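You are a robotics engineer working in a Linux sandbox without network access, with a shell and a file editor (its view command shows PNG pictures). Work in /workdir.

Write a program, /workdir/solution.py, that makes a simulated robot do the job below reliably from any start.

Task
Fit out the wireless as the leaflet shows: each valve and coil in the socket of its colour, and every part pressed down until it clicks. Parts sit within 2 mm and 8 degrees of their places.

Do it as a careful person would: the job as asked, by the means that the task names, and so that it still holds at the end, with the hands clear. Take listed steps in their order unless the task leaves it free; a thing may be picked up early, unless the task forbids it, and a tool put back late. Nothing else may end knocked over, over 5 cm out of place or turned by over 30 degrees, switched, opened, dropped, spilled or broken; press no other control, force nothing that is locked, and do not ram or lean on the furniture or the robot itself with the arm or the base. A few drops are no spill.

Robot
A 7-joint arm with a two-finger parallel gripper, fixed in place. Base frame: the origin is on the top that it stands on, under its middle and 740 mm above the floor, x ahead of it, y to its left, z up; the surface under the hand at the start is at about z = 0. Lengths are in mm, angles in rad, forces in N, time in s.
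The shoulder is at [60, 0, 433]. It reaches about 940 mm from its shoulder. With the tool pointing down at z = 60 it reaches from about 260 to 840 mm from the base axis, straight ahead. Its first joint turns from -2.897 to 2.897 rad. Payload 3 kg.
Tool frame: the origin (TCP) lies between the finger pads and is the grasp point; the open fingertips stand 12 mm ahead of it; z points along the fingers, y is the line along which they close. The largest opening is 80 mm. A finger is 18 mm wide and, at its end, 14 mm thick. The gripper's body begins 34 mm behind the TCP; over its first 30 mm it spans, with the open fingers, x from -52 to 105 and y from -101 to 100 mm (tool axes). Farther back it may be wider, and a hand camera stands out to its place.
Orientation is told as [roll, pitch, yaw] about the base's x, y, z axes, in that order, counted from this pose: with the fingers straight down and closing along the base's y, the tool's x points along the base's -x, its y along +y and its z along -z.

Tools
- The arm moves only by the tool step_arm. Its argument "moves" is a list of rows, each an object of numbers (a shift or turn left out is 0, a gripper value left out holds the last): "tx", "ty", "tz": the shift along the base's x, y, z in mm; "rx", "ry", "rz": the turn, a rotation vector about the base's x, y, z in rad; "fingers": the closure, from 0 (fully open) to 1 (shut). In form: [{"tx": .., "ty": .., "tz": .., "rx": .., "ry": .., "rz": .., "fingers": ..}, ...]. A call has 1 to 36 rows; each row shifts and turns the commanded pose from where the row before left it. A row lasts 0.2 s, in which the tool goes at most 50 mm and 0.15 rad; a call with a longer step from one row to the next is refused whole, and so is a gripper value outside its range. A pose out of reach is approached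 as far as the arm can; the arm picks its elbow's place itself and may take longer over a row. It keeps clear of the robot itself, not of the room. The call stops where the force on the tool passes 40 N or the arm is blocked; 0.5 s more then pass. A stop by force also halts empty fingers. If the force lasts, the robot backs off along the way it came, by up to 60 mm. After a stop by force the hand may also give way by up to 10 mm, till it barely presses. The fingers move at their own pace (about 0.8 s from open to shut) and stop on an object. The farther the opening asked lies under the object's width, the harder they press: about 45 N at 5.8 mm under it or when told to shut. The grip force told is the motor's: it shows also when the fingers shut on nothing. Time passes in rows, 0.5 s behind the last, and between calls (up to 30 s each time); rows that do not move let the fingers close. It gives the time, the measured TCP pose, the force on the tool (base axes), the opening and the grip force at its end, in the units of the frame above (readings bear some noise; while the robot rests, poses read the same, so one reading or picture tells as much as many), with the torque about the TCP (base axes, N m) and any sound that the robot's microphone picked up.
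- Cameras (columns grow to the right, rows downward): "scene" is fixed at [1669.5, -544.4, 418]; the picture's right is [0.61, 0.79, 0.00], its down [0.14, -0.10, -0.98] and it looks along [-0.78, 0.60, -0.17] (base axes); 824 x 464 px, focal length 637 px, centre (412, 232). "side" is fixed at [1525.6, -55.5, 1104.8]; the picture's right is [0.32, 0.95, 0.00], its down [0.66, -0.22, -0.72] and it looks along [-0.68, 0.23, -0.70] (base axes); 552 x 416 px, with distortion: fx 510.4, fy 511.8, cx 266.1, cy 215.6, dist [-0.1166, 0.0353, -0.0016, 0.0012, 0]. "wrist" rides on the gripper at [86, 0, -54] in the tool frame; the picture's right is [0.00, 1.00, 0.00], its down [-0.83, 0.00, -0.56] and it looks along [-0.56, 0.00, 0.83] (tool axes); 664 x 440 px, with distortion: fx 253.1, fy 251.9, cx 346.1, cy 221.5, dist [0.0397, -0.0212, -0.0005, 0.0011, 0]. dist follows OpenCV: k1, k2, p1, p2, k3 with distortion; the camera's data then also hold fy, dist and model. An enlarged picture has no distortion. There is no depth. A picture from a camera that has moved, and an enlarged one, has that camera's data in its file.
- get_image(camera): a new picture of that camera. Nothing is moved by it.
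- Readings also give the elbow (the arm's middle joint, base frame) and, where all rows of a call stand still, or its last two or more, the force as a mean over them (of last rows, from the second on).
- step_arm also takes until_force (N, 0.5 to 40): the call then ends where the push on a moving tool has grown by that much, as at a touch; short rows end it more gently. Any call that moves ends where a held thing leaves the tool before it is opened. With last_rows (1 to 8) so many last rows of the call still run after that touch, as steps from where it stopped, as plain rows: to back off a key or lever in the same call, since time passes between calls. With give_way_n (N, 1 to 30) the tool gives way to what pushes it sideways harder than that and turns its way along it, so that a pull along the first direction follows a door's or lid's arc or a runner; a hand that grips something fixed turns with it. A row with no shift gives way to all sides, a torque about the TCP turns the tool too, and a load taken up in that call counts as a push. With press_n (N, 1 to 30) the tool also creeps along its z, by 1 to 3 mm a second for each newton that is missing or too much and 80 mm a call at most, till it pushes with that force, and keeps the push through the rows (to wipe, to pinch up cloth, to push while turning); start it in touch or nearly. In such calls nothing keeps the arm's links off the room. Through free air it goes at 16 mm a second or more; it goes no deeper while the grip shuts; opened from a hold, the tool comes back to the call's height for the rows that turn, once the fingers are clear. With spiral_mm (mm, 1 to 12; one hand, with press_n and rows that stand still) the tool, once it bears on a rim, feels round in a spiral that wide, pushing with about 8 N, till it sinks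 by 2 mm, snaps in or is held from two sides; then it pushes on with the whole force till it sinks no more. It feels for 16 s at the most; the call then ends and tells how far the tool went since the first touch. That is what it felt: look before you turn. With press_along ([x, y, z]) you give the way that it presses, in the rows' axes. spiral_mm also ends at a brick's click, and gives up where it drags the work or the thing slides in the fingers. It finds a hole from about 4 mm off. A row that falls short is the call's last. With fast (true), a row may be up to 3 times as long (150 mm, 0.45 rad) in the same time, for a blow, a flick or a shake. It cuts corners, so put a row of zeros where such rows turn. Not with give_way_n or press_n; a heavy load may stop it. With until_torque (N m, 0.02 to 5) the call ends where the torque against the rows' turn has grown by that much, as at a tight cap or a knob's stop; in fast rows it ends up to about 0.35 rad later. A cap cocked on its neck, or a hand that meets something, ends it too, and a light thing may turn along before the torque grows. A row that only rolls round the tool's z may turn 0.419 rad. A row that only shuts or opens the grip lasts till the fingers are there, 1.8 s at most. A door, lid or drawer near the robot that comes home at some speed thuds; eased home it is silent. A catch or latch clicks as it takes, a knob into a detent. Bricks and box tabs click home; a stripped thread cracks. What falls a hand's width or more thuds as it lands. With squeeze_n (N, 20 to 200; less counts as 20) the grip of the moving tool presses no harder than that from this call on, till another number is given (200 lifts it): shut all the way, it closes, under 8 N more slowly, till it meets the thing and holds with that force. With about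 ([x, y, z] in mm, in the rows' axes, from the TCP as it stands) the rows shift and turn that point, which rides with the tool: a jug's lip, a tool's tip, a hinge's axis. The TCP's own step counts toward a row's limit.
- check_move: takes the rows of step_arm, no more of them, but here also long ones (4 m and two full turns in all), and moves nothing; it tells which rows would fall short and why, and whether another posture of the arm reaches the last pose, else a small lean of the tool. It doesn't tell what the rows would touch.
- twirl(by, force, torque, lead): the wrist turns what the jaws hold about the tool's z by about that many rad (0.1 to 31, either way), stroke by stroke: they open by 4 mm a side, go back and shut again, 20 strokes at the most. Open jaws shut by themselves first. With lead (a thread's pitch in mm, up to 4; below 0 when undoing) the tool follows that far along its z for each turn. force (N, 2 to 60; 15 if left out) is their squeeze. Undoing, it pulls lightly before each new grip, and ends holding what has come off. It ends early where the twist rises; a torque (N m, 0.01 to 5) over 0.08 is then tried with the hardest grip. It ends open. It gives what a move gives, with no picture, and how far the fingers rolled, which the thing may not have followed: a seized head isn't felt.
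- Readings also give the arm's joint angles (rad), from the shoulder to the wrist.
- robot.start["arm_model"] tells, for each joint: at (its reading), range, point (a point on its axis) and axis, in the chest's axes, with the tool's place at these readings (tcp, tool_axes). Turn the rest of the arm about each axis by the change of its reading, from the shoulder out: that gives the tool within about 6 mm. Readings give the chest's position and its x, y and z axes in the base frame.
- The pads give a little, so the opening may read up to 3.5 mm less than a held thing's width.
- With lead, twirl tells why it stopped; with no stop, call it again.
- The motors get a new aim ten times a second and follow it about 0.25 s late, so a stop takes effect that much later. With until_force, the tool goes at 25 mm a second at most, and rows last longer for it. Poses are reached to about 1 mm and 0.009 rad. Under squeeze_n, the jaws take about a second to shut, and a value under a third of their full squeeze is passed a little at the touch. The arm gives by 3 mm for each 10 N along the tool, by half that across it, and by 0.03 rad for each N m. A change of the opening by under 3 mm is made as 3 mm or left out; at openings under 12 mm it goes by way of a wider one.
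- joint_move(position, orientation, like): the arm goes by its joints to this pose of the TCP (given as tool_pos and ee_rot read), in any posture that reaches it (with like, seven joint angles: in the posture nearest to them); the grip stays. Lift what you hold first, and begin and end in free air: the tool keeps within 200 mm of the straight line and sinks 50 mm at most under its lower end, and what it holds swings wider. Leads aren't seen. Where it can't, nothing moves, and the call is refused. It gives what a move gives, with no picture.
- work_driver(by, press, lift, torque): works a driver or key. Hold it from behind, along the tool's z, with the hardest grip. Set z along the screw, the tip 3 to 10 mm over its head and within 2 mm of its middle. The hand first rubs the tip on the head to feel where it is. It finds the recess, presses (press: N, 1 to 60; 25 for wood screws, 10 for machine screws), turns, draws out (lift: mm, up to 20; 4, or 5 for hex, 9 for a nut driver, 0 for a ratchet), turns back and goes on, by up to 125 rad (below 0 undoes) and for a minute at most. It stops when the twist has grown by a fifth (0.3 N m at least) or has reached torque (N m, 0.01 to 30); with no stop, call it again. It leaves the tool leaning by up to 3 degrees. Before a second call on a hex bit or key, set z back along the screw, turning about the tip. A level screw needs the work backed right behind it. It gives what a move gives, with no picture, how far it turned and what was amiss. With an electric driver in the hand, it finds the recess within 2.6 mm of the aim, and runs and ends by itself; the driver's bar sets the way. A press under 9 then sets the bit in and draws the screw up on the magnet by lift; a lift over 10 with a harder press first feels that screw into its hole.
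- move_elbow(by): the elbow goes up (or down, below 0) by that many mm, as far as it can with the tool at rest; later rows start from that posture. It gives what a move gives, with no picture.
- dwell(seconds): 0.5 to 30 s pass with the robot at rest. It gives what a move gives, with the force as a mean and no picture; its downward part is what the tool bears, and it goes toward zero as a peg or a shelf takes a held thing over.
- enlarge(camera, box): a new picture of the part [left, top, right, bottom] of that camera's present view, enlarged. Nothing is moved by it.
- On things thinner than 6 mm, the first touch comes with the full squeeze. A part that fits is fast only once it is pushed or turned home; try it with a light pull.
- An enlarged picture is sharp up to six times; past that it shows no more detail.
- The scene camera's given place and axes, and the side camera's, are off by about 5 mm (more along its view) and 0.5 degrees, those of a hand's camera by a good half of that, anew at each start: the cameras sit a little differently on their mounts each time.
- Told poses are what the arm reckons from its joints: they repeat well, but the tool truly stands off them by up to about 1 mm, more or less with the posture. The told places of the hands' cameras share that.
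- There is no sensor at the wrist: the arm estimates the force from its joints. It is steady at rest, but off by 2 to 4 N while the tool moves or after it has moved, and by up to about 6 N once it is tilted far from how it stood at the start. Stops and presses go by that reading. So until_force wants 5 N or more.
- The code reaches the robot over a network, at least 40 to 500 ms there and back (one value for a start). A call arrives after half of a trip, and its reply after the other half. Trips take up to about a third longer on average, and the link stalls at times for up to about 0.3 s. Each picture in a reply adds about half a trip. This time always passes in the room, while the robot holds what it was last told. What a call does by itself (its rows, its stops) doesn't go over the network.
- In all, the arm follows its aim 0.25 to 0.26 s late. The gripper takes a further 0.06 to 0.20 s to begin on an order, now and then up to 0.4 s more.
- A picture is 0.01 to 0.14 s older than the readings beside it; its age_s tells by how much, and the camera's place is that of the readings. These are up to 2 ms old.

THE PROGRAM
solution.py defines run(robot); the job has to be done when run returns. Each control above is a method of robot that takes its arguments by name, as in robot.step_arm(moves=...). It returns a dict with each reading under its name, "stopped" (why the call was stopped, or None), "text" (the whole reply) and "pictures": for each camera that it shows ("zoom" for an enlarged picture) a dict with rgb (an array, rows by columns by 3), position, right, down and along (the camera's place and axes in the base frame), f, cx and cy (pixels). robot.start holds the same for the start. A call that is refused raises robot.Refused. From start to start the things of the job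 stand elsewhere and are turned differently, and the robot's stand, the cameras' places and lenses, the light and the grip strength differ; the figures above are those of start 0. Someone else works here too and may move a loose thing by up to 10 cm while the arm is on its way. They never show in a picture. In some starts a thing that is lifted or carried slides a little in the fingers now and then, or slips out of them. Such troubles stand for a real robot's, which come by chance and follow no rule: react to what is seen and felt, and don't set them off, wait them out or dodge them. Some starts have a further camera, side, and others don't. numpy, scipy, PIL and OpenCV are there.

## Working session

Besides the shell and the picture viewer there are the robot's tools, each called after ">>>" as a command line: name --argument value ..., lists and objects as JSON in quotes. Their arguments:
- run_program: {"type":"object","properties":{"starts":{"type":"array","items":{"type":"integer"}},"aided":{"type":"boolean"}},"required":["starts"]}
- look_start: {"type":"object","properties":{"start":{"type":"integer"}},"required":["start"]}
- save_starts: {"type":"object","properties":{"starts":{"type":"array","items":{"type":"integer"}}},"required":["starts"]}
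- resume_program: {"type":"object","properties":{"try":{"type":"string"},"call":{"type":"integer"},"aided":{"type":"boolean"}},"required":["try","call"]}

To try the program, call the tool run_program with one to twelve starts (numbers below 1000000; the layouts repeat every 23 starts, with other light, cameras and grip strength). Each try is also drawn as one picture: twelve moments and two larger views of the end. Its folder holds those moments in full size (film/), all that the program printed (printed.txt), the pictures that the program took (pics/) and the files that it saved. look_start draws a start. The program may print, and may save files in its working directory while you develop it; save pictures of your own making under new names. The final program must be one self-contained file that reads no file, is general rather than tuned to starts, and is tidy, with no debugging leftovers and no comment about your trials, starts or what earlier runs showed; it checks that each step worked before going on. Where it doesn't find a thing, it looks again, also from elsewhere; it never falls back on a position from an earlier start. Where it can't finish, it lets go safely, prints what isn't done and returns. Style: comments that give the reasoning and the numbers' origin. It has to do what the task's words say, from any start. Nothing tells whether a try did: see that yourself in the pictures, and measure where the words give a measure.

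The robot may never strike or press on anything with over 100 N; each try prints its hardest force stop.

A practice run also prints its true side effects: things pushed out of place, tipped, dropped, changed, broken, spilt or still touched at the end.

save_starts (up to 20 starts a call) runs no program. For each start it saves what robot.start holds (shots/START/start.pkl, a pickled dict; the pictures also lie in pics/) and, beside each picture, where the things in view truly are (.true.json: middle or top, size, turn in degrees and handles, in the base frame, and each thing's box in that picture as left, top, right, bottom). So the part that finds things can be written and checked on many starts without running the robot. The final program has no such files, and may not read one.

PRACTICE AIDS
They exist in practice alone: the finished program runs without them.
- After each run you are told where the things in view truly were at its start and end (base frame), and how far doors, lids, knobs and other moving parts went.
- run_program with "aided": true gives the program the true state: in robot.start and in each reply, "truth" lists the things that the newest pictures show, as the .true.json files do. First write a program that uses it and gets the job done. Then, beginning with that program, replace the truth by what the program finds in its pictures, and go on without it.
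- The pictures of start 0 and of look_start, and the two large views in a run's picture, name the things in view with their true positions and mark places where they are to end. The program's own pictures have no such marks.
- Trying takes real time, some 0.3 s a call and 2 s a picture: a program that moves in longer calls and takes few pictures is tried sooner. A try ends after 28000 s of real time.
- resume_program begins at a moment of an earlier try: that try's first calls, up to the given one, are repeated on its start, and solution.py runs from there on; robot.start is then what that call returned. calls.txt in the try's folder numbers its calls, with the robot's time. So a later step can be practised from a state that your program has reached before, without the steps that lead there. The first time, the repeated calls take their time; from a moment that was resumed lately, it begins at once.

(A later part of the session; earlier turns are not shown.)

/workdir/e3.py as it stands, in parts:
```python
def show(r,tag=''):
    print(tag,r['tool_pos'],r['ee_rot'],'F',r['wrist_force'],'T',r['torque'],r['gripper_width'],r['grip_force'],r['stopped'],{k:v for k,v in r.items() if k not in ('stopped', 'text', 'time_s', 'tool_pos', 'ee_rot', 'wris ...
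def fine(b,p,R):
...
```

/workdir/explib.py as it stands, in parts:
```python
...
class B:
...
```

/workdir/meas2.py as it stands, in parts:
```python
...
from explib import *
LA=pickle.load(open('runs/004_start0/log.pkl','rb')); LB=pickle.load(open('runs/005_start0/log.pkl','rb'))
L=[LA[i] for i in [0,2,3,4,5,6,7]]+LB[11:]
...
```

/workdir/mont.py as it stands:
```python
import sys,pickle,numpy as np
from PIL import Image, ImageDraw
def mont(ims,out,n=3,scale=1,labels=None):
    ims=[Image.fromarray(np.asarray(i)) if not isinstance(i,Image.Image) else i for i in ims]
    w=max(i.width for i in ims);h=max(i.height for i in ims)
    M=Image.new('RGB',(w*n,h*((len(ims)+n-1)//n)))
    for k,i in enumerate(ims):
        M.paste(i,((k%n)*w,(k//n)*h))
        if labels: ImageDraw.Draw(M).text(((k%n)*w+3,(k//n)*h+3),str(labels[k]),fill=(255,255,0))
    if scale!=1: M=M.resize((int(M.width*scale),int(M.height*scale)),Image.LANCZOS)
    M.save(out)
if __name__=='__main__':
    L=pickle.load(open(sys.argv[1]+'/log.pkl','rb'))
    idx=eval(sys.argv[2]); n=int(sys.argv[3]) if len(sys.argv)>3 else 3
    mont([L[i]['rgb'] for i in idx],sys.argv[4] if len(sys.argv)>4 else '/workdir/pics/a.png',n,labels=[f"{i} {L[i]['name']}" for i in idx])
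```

```bash
cd /workdir; cut -c1-135 runs/006_start2/printed.txt | grep -v "^go" | head -50;  grep "^go" runs/006_start2/printed.txt | cut -c1-90| head -30; python3 mont.py runs/006_start2 "[0,1,4,6,8,9]"
```

```text
grip 37.0 34.8
 [639.1, -344.8, 75.6] [0.0, 0.0, 0.0] F [-2.1, 1.7, 1.7] T [-0.27, 0.0, -0.03] 37.0 34.8 None {'mean force': [-2.05, 1.79, 1.73]}
[{'name': 'grey radio valve', 'centre': [381.0, -383.0, 26.0], 'size': [32.0, 32.0, 79.0], 'yaw': 90.0, 'tilt': 90, 'foot_top_z': [7.0,
== off 4 0
touch [521.9, -137.3, 142.7] [-0.005, 0.0, 0.0] F [-1.4, 0.6, 3.6] T [-0.25, 0.02, 0.05] 37.0 35.0 stopped in row 5: the force on the t
[{'name': 'red radio valve', 'centre': [523.0, -137.0, 127.0], 'size': [38.0, 38.0, 93.0], 'yaw': 0.0, 'tilt': 0, 'foot_top_z': [80.0, 
up [521.1, -137.3, 162.0] [-0.005, 0.0, 0.0] F [-1.3, 0.0, 2.8] T [-0.05, 0.0, 0.07] 37.0 34.9 None {}
== off 3 0
touch [521.8, -137.2, 142.8] [0.007, -0.002, 0.0] F [-0.7, 0.9, 3.4] T [-0.31, 0.01, 0.03] 37.0 35.2 stopped in row 4: the force on the
[{'name': 'red radio valve', 'centre': [523.0, -137.0, 127.0], 'size': [38.0, 38.0, 93.0], 'yaw': 0.0, 'tilt': 1, 'foot_top_z': [80.0, 
up [520.8, -136.8, 162.2] [0.007, 0.0, 0.0] F [0.1, 0.9, 0.9] T [-0.21, 0.08, 0.06] 37.0 34.6 None {}
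== off 2 0
touch [520.4, -136.9, 142.6] [0.009, 0.0, 0.0] F [-0.9, 0.6, 2.0] T [-0.21, -0.04, 0.0] 37.0 34.8 stopped in row 5: the force on the to
[{'name': 'red radio valve', 'centre': [521.0, -137.0, 127.0], 'size': [38.0, 38.0, 93.0], 'yaw': 0.0, 'tilt': 1, 'foot_top_z': [80.0, 
up [519.1, -137.0, 162.3] [0.011, 0.0, 0.0] F [0.6, -0.5, -0.1] T [-0.03, 0.15, 0.01] 37.0 34.4 None {}
== off 1 0
touch [518.2, -136.7, 137.6] [-0.002, 0.001, 0.0] F [-1.3, -0.6, 1.2] T [-0.02, 0.05, 0.06] 37.0 34.9 stopped in row 8: the force on th
[{'name': 'red radio valve', 'centre': [519.0, -137.0, 121.0], 'size': [38.0, 38.0, 93.0], 'yaw': 0.0, 'tilt': 1, 'foot_top_z': [74.0, 
up [518.1, -136.9, 157.6] [-0.002, 0.001, 0.0] F [0.3, -0.4, 0.1] T [-0.04, 0.15, -0.02] 37.0 34.8 None {}
== off 0 25
touch [517.8, -137.3, 142.9] [0.0, 0.0, 0.433] F [-1.3, 0.4, 0.2] T [-0.24, 0.01, 0.03] 37.0 34.7 stopped in row 5: the force on the to
[{'name': 'red radio valve', 'centre': [518.0, -137.0, 127.0], 'size': [38.0, 38.0, 93.0], 'yaw': 25.0, 'tilt': 1, 'foot_top_z': [80.0,
up [517.6, -137.0, 162.4] [0.0, 0.0, 0.433] F [-0.9, 1.3, -0.3] T [-0.25, 0.03, -0.03] 37.0 34.8 None {}
== off 0 15
touch [517.7, -136.8, 142.5] [0.0, 0.0, 0.265] F [-2.8, -1.1, 2.5] T [-0.1, -0.06, -0.11] 37.0 34.8 stopped in row 5: the force on the 
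[{'name': 'red radio valve', 'centre': [518.0, -137.0, 127.0], 'size': [38.0, 38.0, 93.0], 'yaw': 15.0, 'tilt': 1, 'foot_top_z': [80.0,
up [517.8, -136.6, 162.5] [0.0, 0.0, 0.265] F [-1.4, -0.1, 0.4] T [0.01, -0.03, -0.11] 37.0 34.9 None {}
== off 0 8
touch [517.7, -136.4, 142.2] [-0.004, -0.002, 0.135] F [-1.8, -0.4, 1.4] T [-0.12, -0.12, -0.08] 37.0 35.5 stopped in row 5: the force 
[{'name': 'red radio valve', 'centre': [519.0, -137.0, 126.0], 'size': [38.0, 38.0, 93.0], 'yaw': 8.0, 'tilt': 1, 'foot_top_z': [80.0, 
up [518.0, -136.5, 162.5] [-0.004, -0.002, 0.136] F [-2.0, 1.2, 0.8] T [-0.3, -0.07, 0.04] 37.0 34.9 None {}
== off 0 0
touch [517.7, -137.0, 136.9] [0.0, -0.006, 0.003] F [-0.2, -2.3, 0.3] T [0.19, 0.04, 0.05] 37.0 34.5 stopped in row 8: the force on the
[{'name': 'red radio valve', 'centre': [518.0, -137.0, 121.0], 'size': [38.0, 38.0, 93.0], 'yaw': 0.0, 'tilt': 0, 'foot_top_z': [74.0, 
push [517.8, -137.1, 136.9] [0.002, -0.006, 0.003] F [-1.2, -2.2, 3.3] T [0.22, 0.1, 0.04] 37.0 34.7 None {}
push [517.9, -137.1, 136.9] [0.002, -0.004, 0.003] F [-2.5, -1.8, 8.3] T [0.24, 0.2, 0.05] 37.0 35.3 None {}
push [518.6, -137.2, 136.4] [0.002, -0.002, 0.004] F [-3.2, -1.6, 11.8] T [0.22, 0.26, 0.09] 37.0 35.2 None {}
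push [518.7, -137.2, 135.9] [0.002, -0.007, 0.003] F [-2.5, -1.3, 14.7] T [0.21, 0.29, 0.06] 37.0 35.1 None {}
push [518.9, -137.3, 135.2] [0.002, -0.007, 0.003] F [-3.2, -1.0, 17.8] T [0.3, 0.25, 0.02] 37.0 35.2 None {}
push [519.8, -137.2, 135.0] [0.002, -0.009, 0.002] F [-4.3, -0.1, 20.7] T [0.2, 0.25, 0.02] 37.0 35.9 None {}
push [519.7, -137.2, 132.1] [0.0, -0.01, 0.002] F [-2.4, -1.2, 19.5] T [0.06, 0.19, 0.11] 37.0 35.5 None {'heard': 'snap'}
push [519.6, -137.4, 131.9] [0.002, -0.014, 0.002] F [-2.6, 0.0, 23.9] T [0.03, 0.07, 0.06] 37.0 35.2 None {}
time_s: 81.2
tool_pos: [519.6, -137.4, 131.9]
ee_rot: [0.002, -0.014, 0.002]
wrist_force: [-2.6, 0.0, 23.9]
torque: [0.03, 0.07, 0.06]
gripper_width: 37.0
grip_force: 35.2
joint angles: [-0.192, 0.433, -0.077, 2.438, 0.143, 0.262, -0.4]
go [ 640 -345  200] -> [640.7, -345.2, 200.2] [0.002, 0.003, 0.0] None [-0.39  0.69 -0.16 
go [ 640 -345  130] -> [639.6, -344.7, 130.1] [0.0, 0.002, 0.0] None [-0.41  0.82 -0.14  1
go [ 640 -345  130] -> [639.6, -344.5, 130.2] [-0.007, -0.006, 0.0] None [-0.4   0.82 -0.1
go [ 640 -345  130] -> [640.4, -345.4, 130.2] [0.0, 0.002, 0.0] None [-0.41  0.82 -0.14  1
go [ 640 -345  130] -> [640.5, -345.4, 130.2] [0.0, 0.002, 0.0] None [-0.41  0.82 -0.14  1
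go [ 640 -345   76] -> [639.6, -345.1, 76.2] [0.003, -0.007, 0.0] None [-0.43  0.94 -0.12 
go [ 640 -345   76] -> [639.6, -344.7, 74.9] [0.0, 0.002, 0.0] None [-0.42  0.94 -0.12  1.
go [ 640 -345   76] -> [641.1, -344.7, 76.8] [0.0, 0.0, 0.0] None [-0.42  0.94 -0.12  1.61
go [ 640 -345   76] -> [639.0, -344.8, 75.4] [-0.002, 0.0, 0.0] None [-0.42  0.94 -0.12  1
go [ 640 -345  170] -> [639.8, -345.2, 169.8] [0.0, 0.002, 0.0] None [-0.4   0.74 -0.15  1
go [ 518 -137  170] -> [518.3, -137.2, 169.8] [-0.002, 0.0, 0.0] None [-0.14  0.32 -0.13  
go [ 522 -137  147] -> [522.6, -137.6, 147.6] [-0.002, 0.0, 0.0] None [-0.15  0.39 -0.11  
go [ 522 -137  147] -> [521.7, -136.5, 147.3] [-0.002, 0.0, 0.0] None [-0.15  0.39 -0.11  
go [ 522 -137  147] -> [522.2, -136.7, 146.6] [0.009, 0.0, 0.0] None [-0.17  0.39 -0.1   2
go [ 522 -137  147] -> [521.5, -137.5, 146.8] [-0.005, 0.0, 0.0] None [-0.15  0.39 -0.12  
go [ 521.9 -137.3  162.7] -> [521.1, -137.3, 162.0] [-0.005, 0.0, 0.0] None [-0.14  0.35 -
go [ 521 -137  147] -> [522.0, -137.5, 147.4] [0.007, -0.002, 0.0] None [-0.17  0.39 -0.1 
go [ 521 -137  147] -> [520.9, -136.5, 147.5] [-0.005, 0.0, 0.0] None [-0.15  0.39 -0.12  
go [ 521 -137  147] -> [520.4, -137.1, 147.3] [-0.005, 0.0, 0.0] None [-0.15  0.39 -0.12  
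go [ 521 -137  147] -> [521.1, -136.6, 146.2] [0.007, -0.002, 0.0] None [-0.17  0.39 -0.1 
go [ 521.8 -137.2  162.8] -> [520.8, -136.8, 162.2] [0.007, 0.0, 0.0] None [-0.16  0.35 -0
go [ 520 -137  147] -> [520.3, -137.4, 147.2] [-0.001, 0.002, 0.0] None [-0.16  0.39 -0.11
go [ 520 -137  147] -> [520.2, -137.4, 147.3] [-0.003, 0.0, 0.0] None [-0.15  0.39 -0.11  
go [ 520 -137  147] -> [520.0, -136.5, 147.0] [-0.003, 0.0, 0.0] None [-0.15  0.39 -0.11  
go [ 520 -137  147] -> [520.0, -136.5, 146.7] [0.011, 0.0, 0.0] None [-0.17  0.39 -0.1   2
go [ 520.4 -136.9  162.6] -> [519.1, -137.0, 162.3] [0.011, 0.0, 0.0] None [-0.16  0.35 -0
go [ 519 -137  147] -> [520.2, -137.0, 147.5] [-0.004, 0.0, 0.0] None [-0.16  0.39 -0.11  
go [ 519 -137  147] -> [518.5, -137.0, 147.1] [-0.002, 0.002, 0.0] None [-0.16  0.39 -0.11
go [ 519 -137  147] -> [519.6, -136.9, 146.6] [0.004, -0.005, -0.002] None [-0.17  0.39 -0
go [ 519 -137  147] -> [518.7, -137.4, 147.5] [-0.002, 0.001, 0.0] None [-0.16  0.39 -0.11
```

View /workdir/pics/a.png

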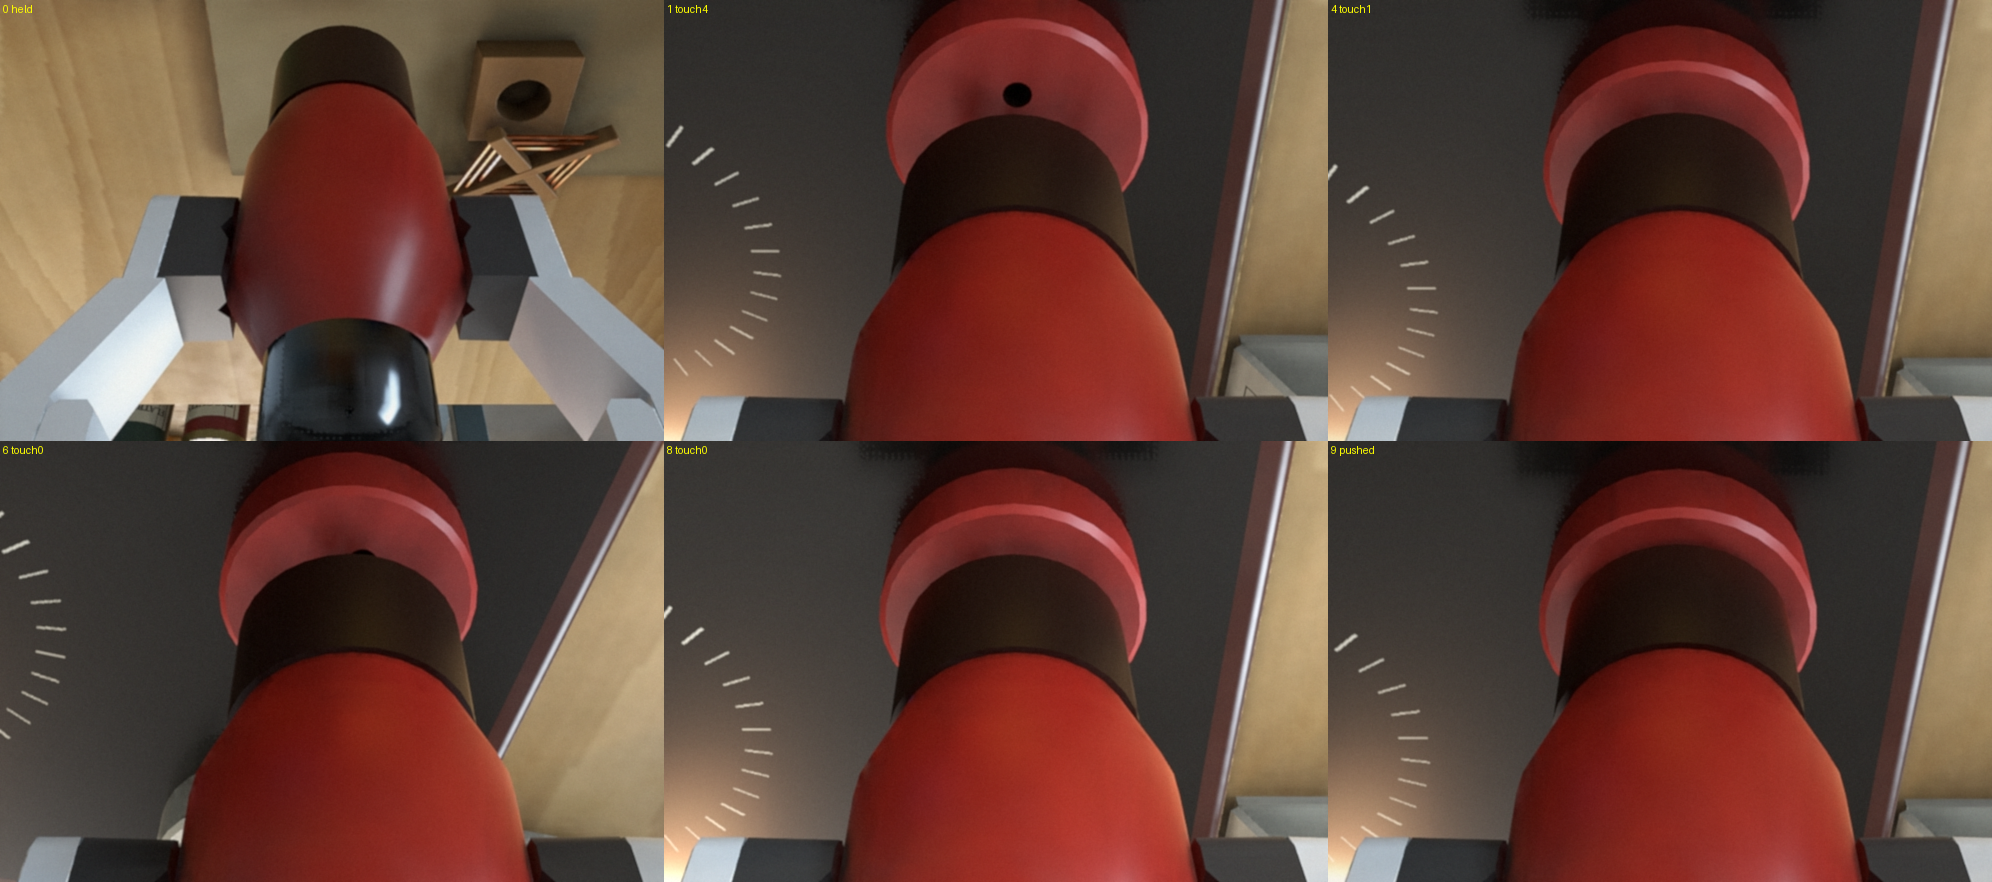

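```bash
cd /workdir
mkdir -p src; cat > src/a_head.py <<'E'
"""Fit out the wireless as its leaflet shows.

The program finds the case and the loose parts with the wrist camera, fits a
model of each part to the pictures, and plans every pick and set-down against
a model of the hand, the arm and the table.  Lengths are in mm, angles in rad.
Poses are 4x4 matrices, in the base frame unless their name says otherwise.
"""
import itertools

import cv2
import numpy as np
from scipy import ndimage
from scipy.optimize import least_squares
from scipy.spatial.transform import Rotation

DEG = np.pi / 180
UP = np.array([0.0, 0.0, 1.0])


# --------------------------------------------------------------------------
# Rigid motions
# --------------------------------------------------------------------------

def turn(axis, angle):
    """Rotation matrices about axis 0, 1 or 2; angle may be an array."""
    angle = np.asarray(angle, float)
    i, j = (axis + 1) % 3, (axis + 2) % 3
    R = np.zeros(angle.shape + (3, 3))
    R[..., axis, axis] = 1
    R[..., i, i] = R[..., j, j] = np.cos(angle)
    R[..., j, i] = np.sin(angle)
    R[..., i, j] = -np.sin(angle)
    return R


def pose(R=np.eye(3), p=(0, 0, 0)):
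    R, p = np.asarray(R, float), np.asarray(p, float)
    T = np.zeros(np.broadcast_shapes(R.shape[:-2], p.shape[:-1]) + (4, 4))
    T[..., :3, :3], T[..., :3, 3], T[..., 3, 3] = R, p, 1
    return T


def inv(T):
    R = np.swapaxes(T[..., :3, :3], -1, -2)
    return pose(R, -np.einsum('...ij,...j->...i', R, T[..., :3, 3]))


def carry(T, points):
    """The points (n, 3) or the point (3,) moved by each of the poses T."""
    points = np.asarray(points, float)
    if points.ndim == 1:
        return T[..., :3, :3] @ points + T[..., :3, 3]
    return points @ np.swapaxes(T[..., :3, :3], -1, -2) + T[..., None, :3, 3]


def shifted(T, by):
    return pose(T[..., :3, :3], T[..., :3, 3] + by)


def small_motion(x):
    """The pose for a shift x[:3] and a rotation vector x[3:6]."""
    return pose(Rotation.from_rotvec(x[..., 3:6]).as_matrix(), x[..., :3])


def difference(A, B):
    """Shift and rotation vector that take pose A to pose B."""
    return B[:3, 3] - A[:3, 3], Rotation.from_matrix(B[:3, :3] @ A[:3, :3].T).as_rotvec()


def unit(v):
    return v / np.maximum(np.linalg.norm(v, axis=-1, keepdims=True), 1e-9)


def frame_along(z):
    """Rotations whose z axis is z and whose y axis is level."""
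    z = unit(np.asarray(z, float))
    return turn(2, np.arctan2(z[..., 1], z[..., 0])) @ turn(1, np.arccos(np.clip(z[..., 2], -1, 1)))


def grid(*axes):
    """All combinations of the values given, one column for each axis."""
    return np.stack(np.meshgrid(*axes, indexing='ij'), -1).reshape(-1, len(axes)).astype(float)


def spaced(low, high, step):
    """From low to high inclusive, at most step apart."""
    return np.linspace(low, high, int(np.ceil(abs(high - low) / step)) + 1)

E
cat > src/b_arm.py <<'E'

# --------------------------------------------------------------------------
# The arm: link lengths as robot.start["arm_model"] gives them, at zero readings
# --------------------------------------------------------------------------

SHOULDER = np.array([60.0, 0.0, 433.0])
UPPER_ARM = np.array([82.5, 0.0, 316.0])
FOREARM = np.array([-82.5, 0.0, 384.0])
WRIST_TO_TCP = np.array([-88.0, 0.0, 207.0])
JOINT_LOW = np.array([-2.862, -1.727, -2.862, 0.105, -2.862, -0.575, -3.647])
JOINT_HIGH = np.array([2.862, 1.727, 2.862, 3.036, 2.862, 3.124, 2.076])
FINGERS_DOWN = np.diag([-1.0, 1.0, -1.0])


def links(q):
    """Poses of the upper arm, the elbow, the forearm, the wrist and the tool."""
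    q = np.moveaxis(np.asarray(q, float), -1, 0)
    R3 = turn(2, q[0]) @ turn(1, q[1]) @ turn(2, q[2])
    R4 = R3 @ turn(1, q[3])
    R5 = R4 @ turn(2, q[4])
    R6 = R5 @ turn(1, q[5])
    elbow = SHOULDER + R3 @ UPPER_ARM
    wrist = elbow + R4 @ FOREARM
    return (pose(R3, SHOULDER), pose(R4, elbow), pose(R5, wrist), pose(R6, wrist),
            pose(R6 @ turn(2, q[6]), wrist + R6 @ WRIST_TO_TCP))


def postures(T, step=0.06):
    """Joint angles that reach the tool poses T (n, 4, 4), and the index of each one's pose.

    The last joint is stepped through its range; the other six then follow in
    closed form, since the first three axes meet and so do the fifth and sixth.
    """
    which, q7 = grid(np.arange(len(T)), np.arange(JOINT_LOW[6] + 0.1, JOINT_HIGH[6] - 0.1, step)).T
    which = which.astype(int)
    R6 = T[which, :3, :3] @ turn(2, -q7)
    v = np.einsum('nji,nj->ni', R6, SHOULDER - T[which, :3, 3]) + WRIST_TO_TCP
    a, b = np.linalg.norm(UPPER_ARM), np.linalg.norm(FOREARM)
    bend = np.arctan2(UPPER_ARM[0], UPPER_ARM[2]) - np.arctan2(FOREARM[0], FOREARM[2])
    found = []
    with np.errstate(invalid='ignore', divide='ignore'):
        q4 = bend + np.arccos(((v ** 2).sum(1) - a * a - b * b) / (2 * a * b))
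        m = -FOREARM - turn(1, -q4) @ UPPER_ARM
        for wrist_side in (1, -1):
            q6 = -np.arctan2(v[:, 0], v[:, 2]) + wrist_side * np.arccos(m[:, 2] / np.hypot(v[:, 0], v[:, 2]))
            w = np.einsum('nij,nj->ni', turn(1, q6), v)
            q5 = np.arctan2(0, m[:, 0]) - np.arctan2(w[:, 1], w[:, 0])
            R3 = R6 @ turn(1, -q6) @ turn(2, -q5) @ turn(1, -q4)
            for s in (1, -1):
                q = np.stack([np.arctan2(s * R3[:, 1, 2], s * R3[:, 0, 2]), s * np.arccos(R3[:, 2, 2]),
                              np.arctan2(s * R3[:, 2, 1], -s * R3[:, 2, 0]), q4, q5, q6, q7], 1)
                q = (q - JOINT_LOW) % (2 * np.pi) + JOINT_LOW
                good = (q < JOINT_HIGH).all(1)
                found.append((q[good], which[good]))
    return np.concatenate([f[0] for f in found]), np.concatenate([f[1] for f in found])


def jacobian(q):
    """Tool speed (m and rad) for each joint's speed, for postures (n, 7)."""
    upper, elbow, fore, wrist, tool = links(q)
    axes = np.stack([np.broadcast_to(UP, (len(q), 3)), turn(2, q[:, 0])[:, :, 1], upper[:, :3, 2], elbow[:, :3, 1],
                     fore[:, :3, 2], wrist[:, :3, 1], tool[:, :3, 2]], 1)
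    points = np.stack([T[:, :3, 3] for T in (upper, upper, upper, elbow, fore, wrist, tool)], 1)
    return np.swapaxes(np.concatenate([np.cross(axes, points[:, -1:] - points) / 1000, axes], 2), 1, 2)


def follow(q, T):
    """The postures that the arm comes to from q (n, 7) by short straight moves to T; NaN where it can't."""
    q = q.copy()
    for _ in range(12):
        now = links(q)[-1]
        error = np.concatenate([(T[..., :3, 3] - now[:, :3, 3]) / 1000, Rotation.from_matrix(
            T[..., :3, :3] @ np.swapaxes(now[:, :3, :3], 1, 2)).as_rotvec()], 1)
        J = jacobian(q)
        step = np.swapaxes(J, 1, 2) @ np.linalg.solve(J @ np.swapaxes(J, 1, 2) + 1e-4 * np.eye(6), error[..., None])
        q += step[..., 0] / np.maximum(1, np.abs(step).max(1) / 0.2)
    q[np.abs(error).max(1) > 1e-3] = np.nan
    return q


def awkwardness(q):
    """A cost for postures near a joint's end or a singularity, or with the elbow swung out."""
    room = np.minimum(q - JOINT_LOW, JOINT_HIGH - q)
    cramped = (np.maximum(0, 0.45 - room) ** 2).sum(1) * 25
    agility = np.linalg.svd(jacobian(q) * np.array([1, 1, 1, 0.3, 0.3, 0.3])[:, None], compute_uv=False)[:, -1]
    _, elbow, fore, _, _ = links(q)
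    reach = unit(fore[:, :3, 3] - SHOULDER)
    out = elbow[:, :3, 3] - SHOULDER
    out = unit(out - reach * (out * reach).sum(1, keepdims=True))
    swing = np.arccos(np.clip((out * unit(UP - reach * reach[:, 2:])).sum(1), -1, 1))
    return (cramped + 40 * np.maximum(0, 0.08 - agility) + swing ** 2 + 0.1 * q[:, 2] ** 2
            + np.where(room.min(1) < 0.1, np.inf, 0))

E
cat > t1.py <<'E'
exec(open('src/a_head.py').read()); exec(open('src/b_arm.py').read())
import pickle,time
from mont import mont
np.set_printoptions(suppress=True,precision=3,linewidth=150)
L=pickle.load(open('runs/005_start0/log.pkl','rb'))
for p in L[::3]:
    q=np.array(p['state']['joint angles']); T=links(q)[-1]
    Tm=pose(Rotation.from_euler('xyz',p['state']['ee_rot']).as_matrix()@FINGERS_DOWN,p['state']['tool_pos'])
    Q,w=postures(Tm[None]); print(difference(T,Tm),len(Q),np.abs(Q-q).max(1).min(),np.abs(links(Q)[-1]-Tm).max(),awkwardness(q[None]),awkwardness(Q).min())
t=time.time(); Q,w=postures(np.repeat(Tm[None],500,0)); print(time.time()-t,len(Q)); awkwardness(Q); print(time.time()-t)
def pr(p,X):
    q=(X-p['position'])@np.array([p['right'],p['down'],p['along']]).T
    return q[...,:2]/q[...,2:]*p['f']+[p['cx'],p['cy']]
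def ortho(p,T,a,b,ra,rb,s=3,g=20):
    A,Bb=np.meshgrid(np.arange(ra[0],ra[1],1/s),np.arange(rb[0],rb[1],1/s))
    uv=pr(p,T[:3,3]+A[...,None]*T[:3,a]+Bb[...,None]*T[:3,b]).astype(np.float32)
    im=cv2.remap(p['rgb'],uv[...,0],uv[...,1],cv2.INTER_CUBIC)
    for x in range(int(np.ceil(ra[0]/g))*g,int(ra[1]),g):
        u=int((x-ra[0])*s); im[::3,u]=(255,0,0); cv2.putText(im,str(x),(u+2,12),0,.4,(0,255,0))
    for y in range(int(np.ceil(rb[0]/g))*g,int(rb[1]),g):
        v=int((y-rb[0])*s); im[v,::3]=(255,0,0); cv2.putText(im,str(y),(2,v-2),0,.4,(0,255,0))
    return im
TT=lambda p:pose(Rotation.from_euler('xyz',p['state']['ee_rot']).as_matrix()@FINGERS_DOWN,p['state']['tool_pos'])
ims=[ortho(L[0],TT(L[0]),1,2,(-140,140),(-250,30)),ortho(L[2],TT(L[2]),0,2,(-140,140),(-250,30)),ortho(L[1],TT(L[1]),1,2,(-80,80),(-60,30),5,10),ortho(L[3],TT(L[3]),0,2,(-80,80),(-60,30),5,10)]
mont(ims,'pics/a.png',2)
def back(p,uv,z):
    d=np.array([(uv[0]-p['cx'])/p['f'],(uv[1]-p['cy'])/p['f'],1])@np.array([p['right'],p['down'],p['along']])
    return p['position']+d*(z-p['position'][2])/d[2]
for uv in ((928,757),(1043,820),(1454,766),(1330,728),(1285,717)): print(back(L[6],(uv[0]-824,uv[1]-464),100))
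E
python3 t1.py
```

```text
(array([ 0.12 , -0.189, -0.181]), array([ 0.001,  0.001, -0.   ])) 47 0.03772023628810303 3.694822225952521e-13 [0.009] 0.0012376078502840829
(array([ 0.201,  0.849, -0.593]), array([-0.   ,  0.001,  0.   ])) 47 0.08843612159415365 4.547473508864641e-13 [0.] 0.0010429764688022728
(array([-0.268,  0.06 , -0.149]), array([-0.001,  0.001,  0.001])) 27 4.717000000000004 3.410605131648481e-13 [inf] 0.09523727613384433
(array([-0.278,  0.323, -0.477]), array([0.   , 0.002, 0.001])) 27 4.717000000000004 6.536993168992922e-13 [inf] 0.09610484502341726
(array([ 0.118,  0.048, -0.078]), array([-0.001,  0.001, -0.   ])) 55 0.2487603318306755 7.389644451905042e-13 [0.001] 0.0029400220108790273
(array([-0.745,  0.597,  0.424]), array([ 0.   , -0.001,  0.   ])) 17 0.18889118592845278 3.410605131648481e-13 [inf] 1.186282732898299
(array([-0.197,  0.262,  0.065]), array([-0.001, -0.001, -0.001])) 48 0.027249191317347154 6.821210263296962e-13 [0.056] 0.0003078015566266427
0.0992727279663086 24000
0.26955175399780273
[-188.717 -139.789  100.   ]
[ 145.708 -135.389  100.   ]
[134.744 212.417 100.   ]
[-117.839  207.15   100.   ]
[-207.584  198.16   100.   ]
```

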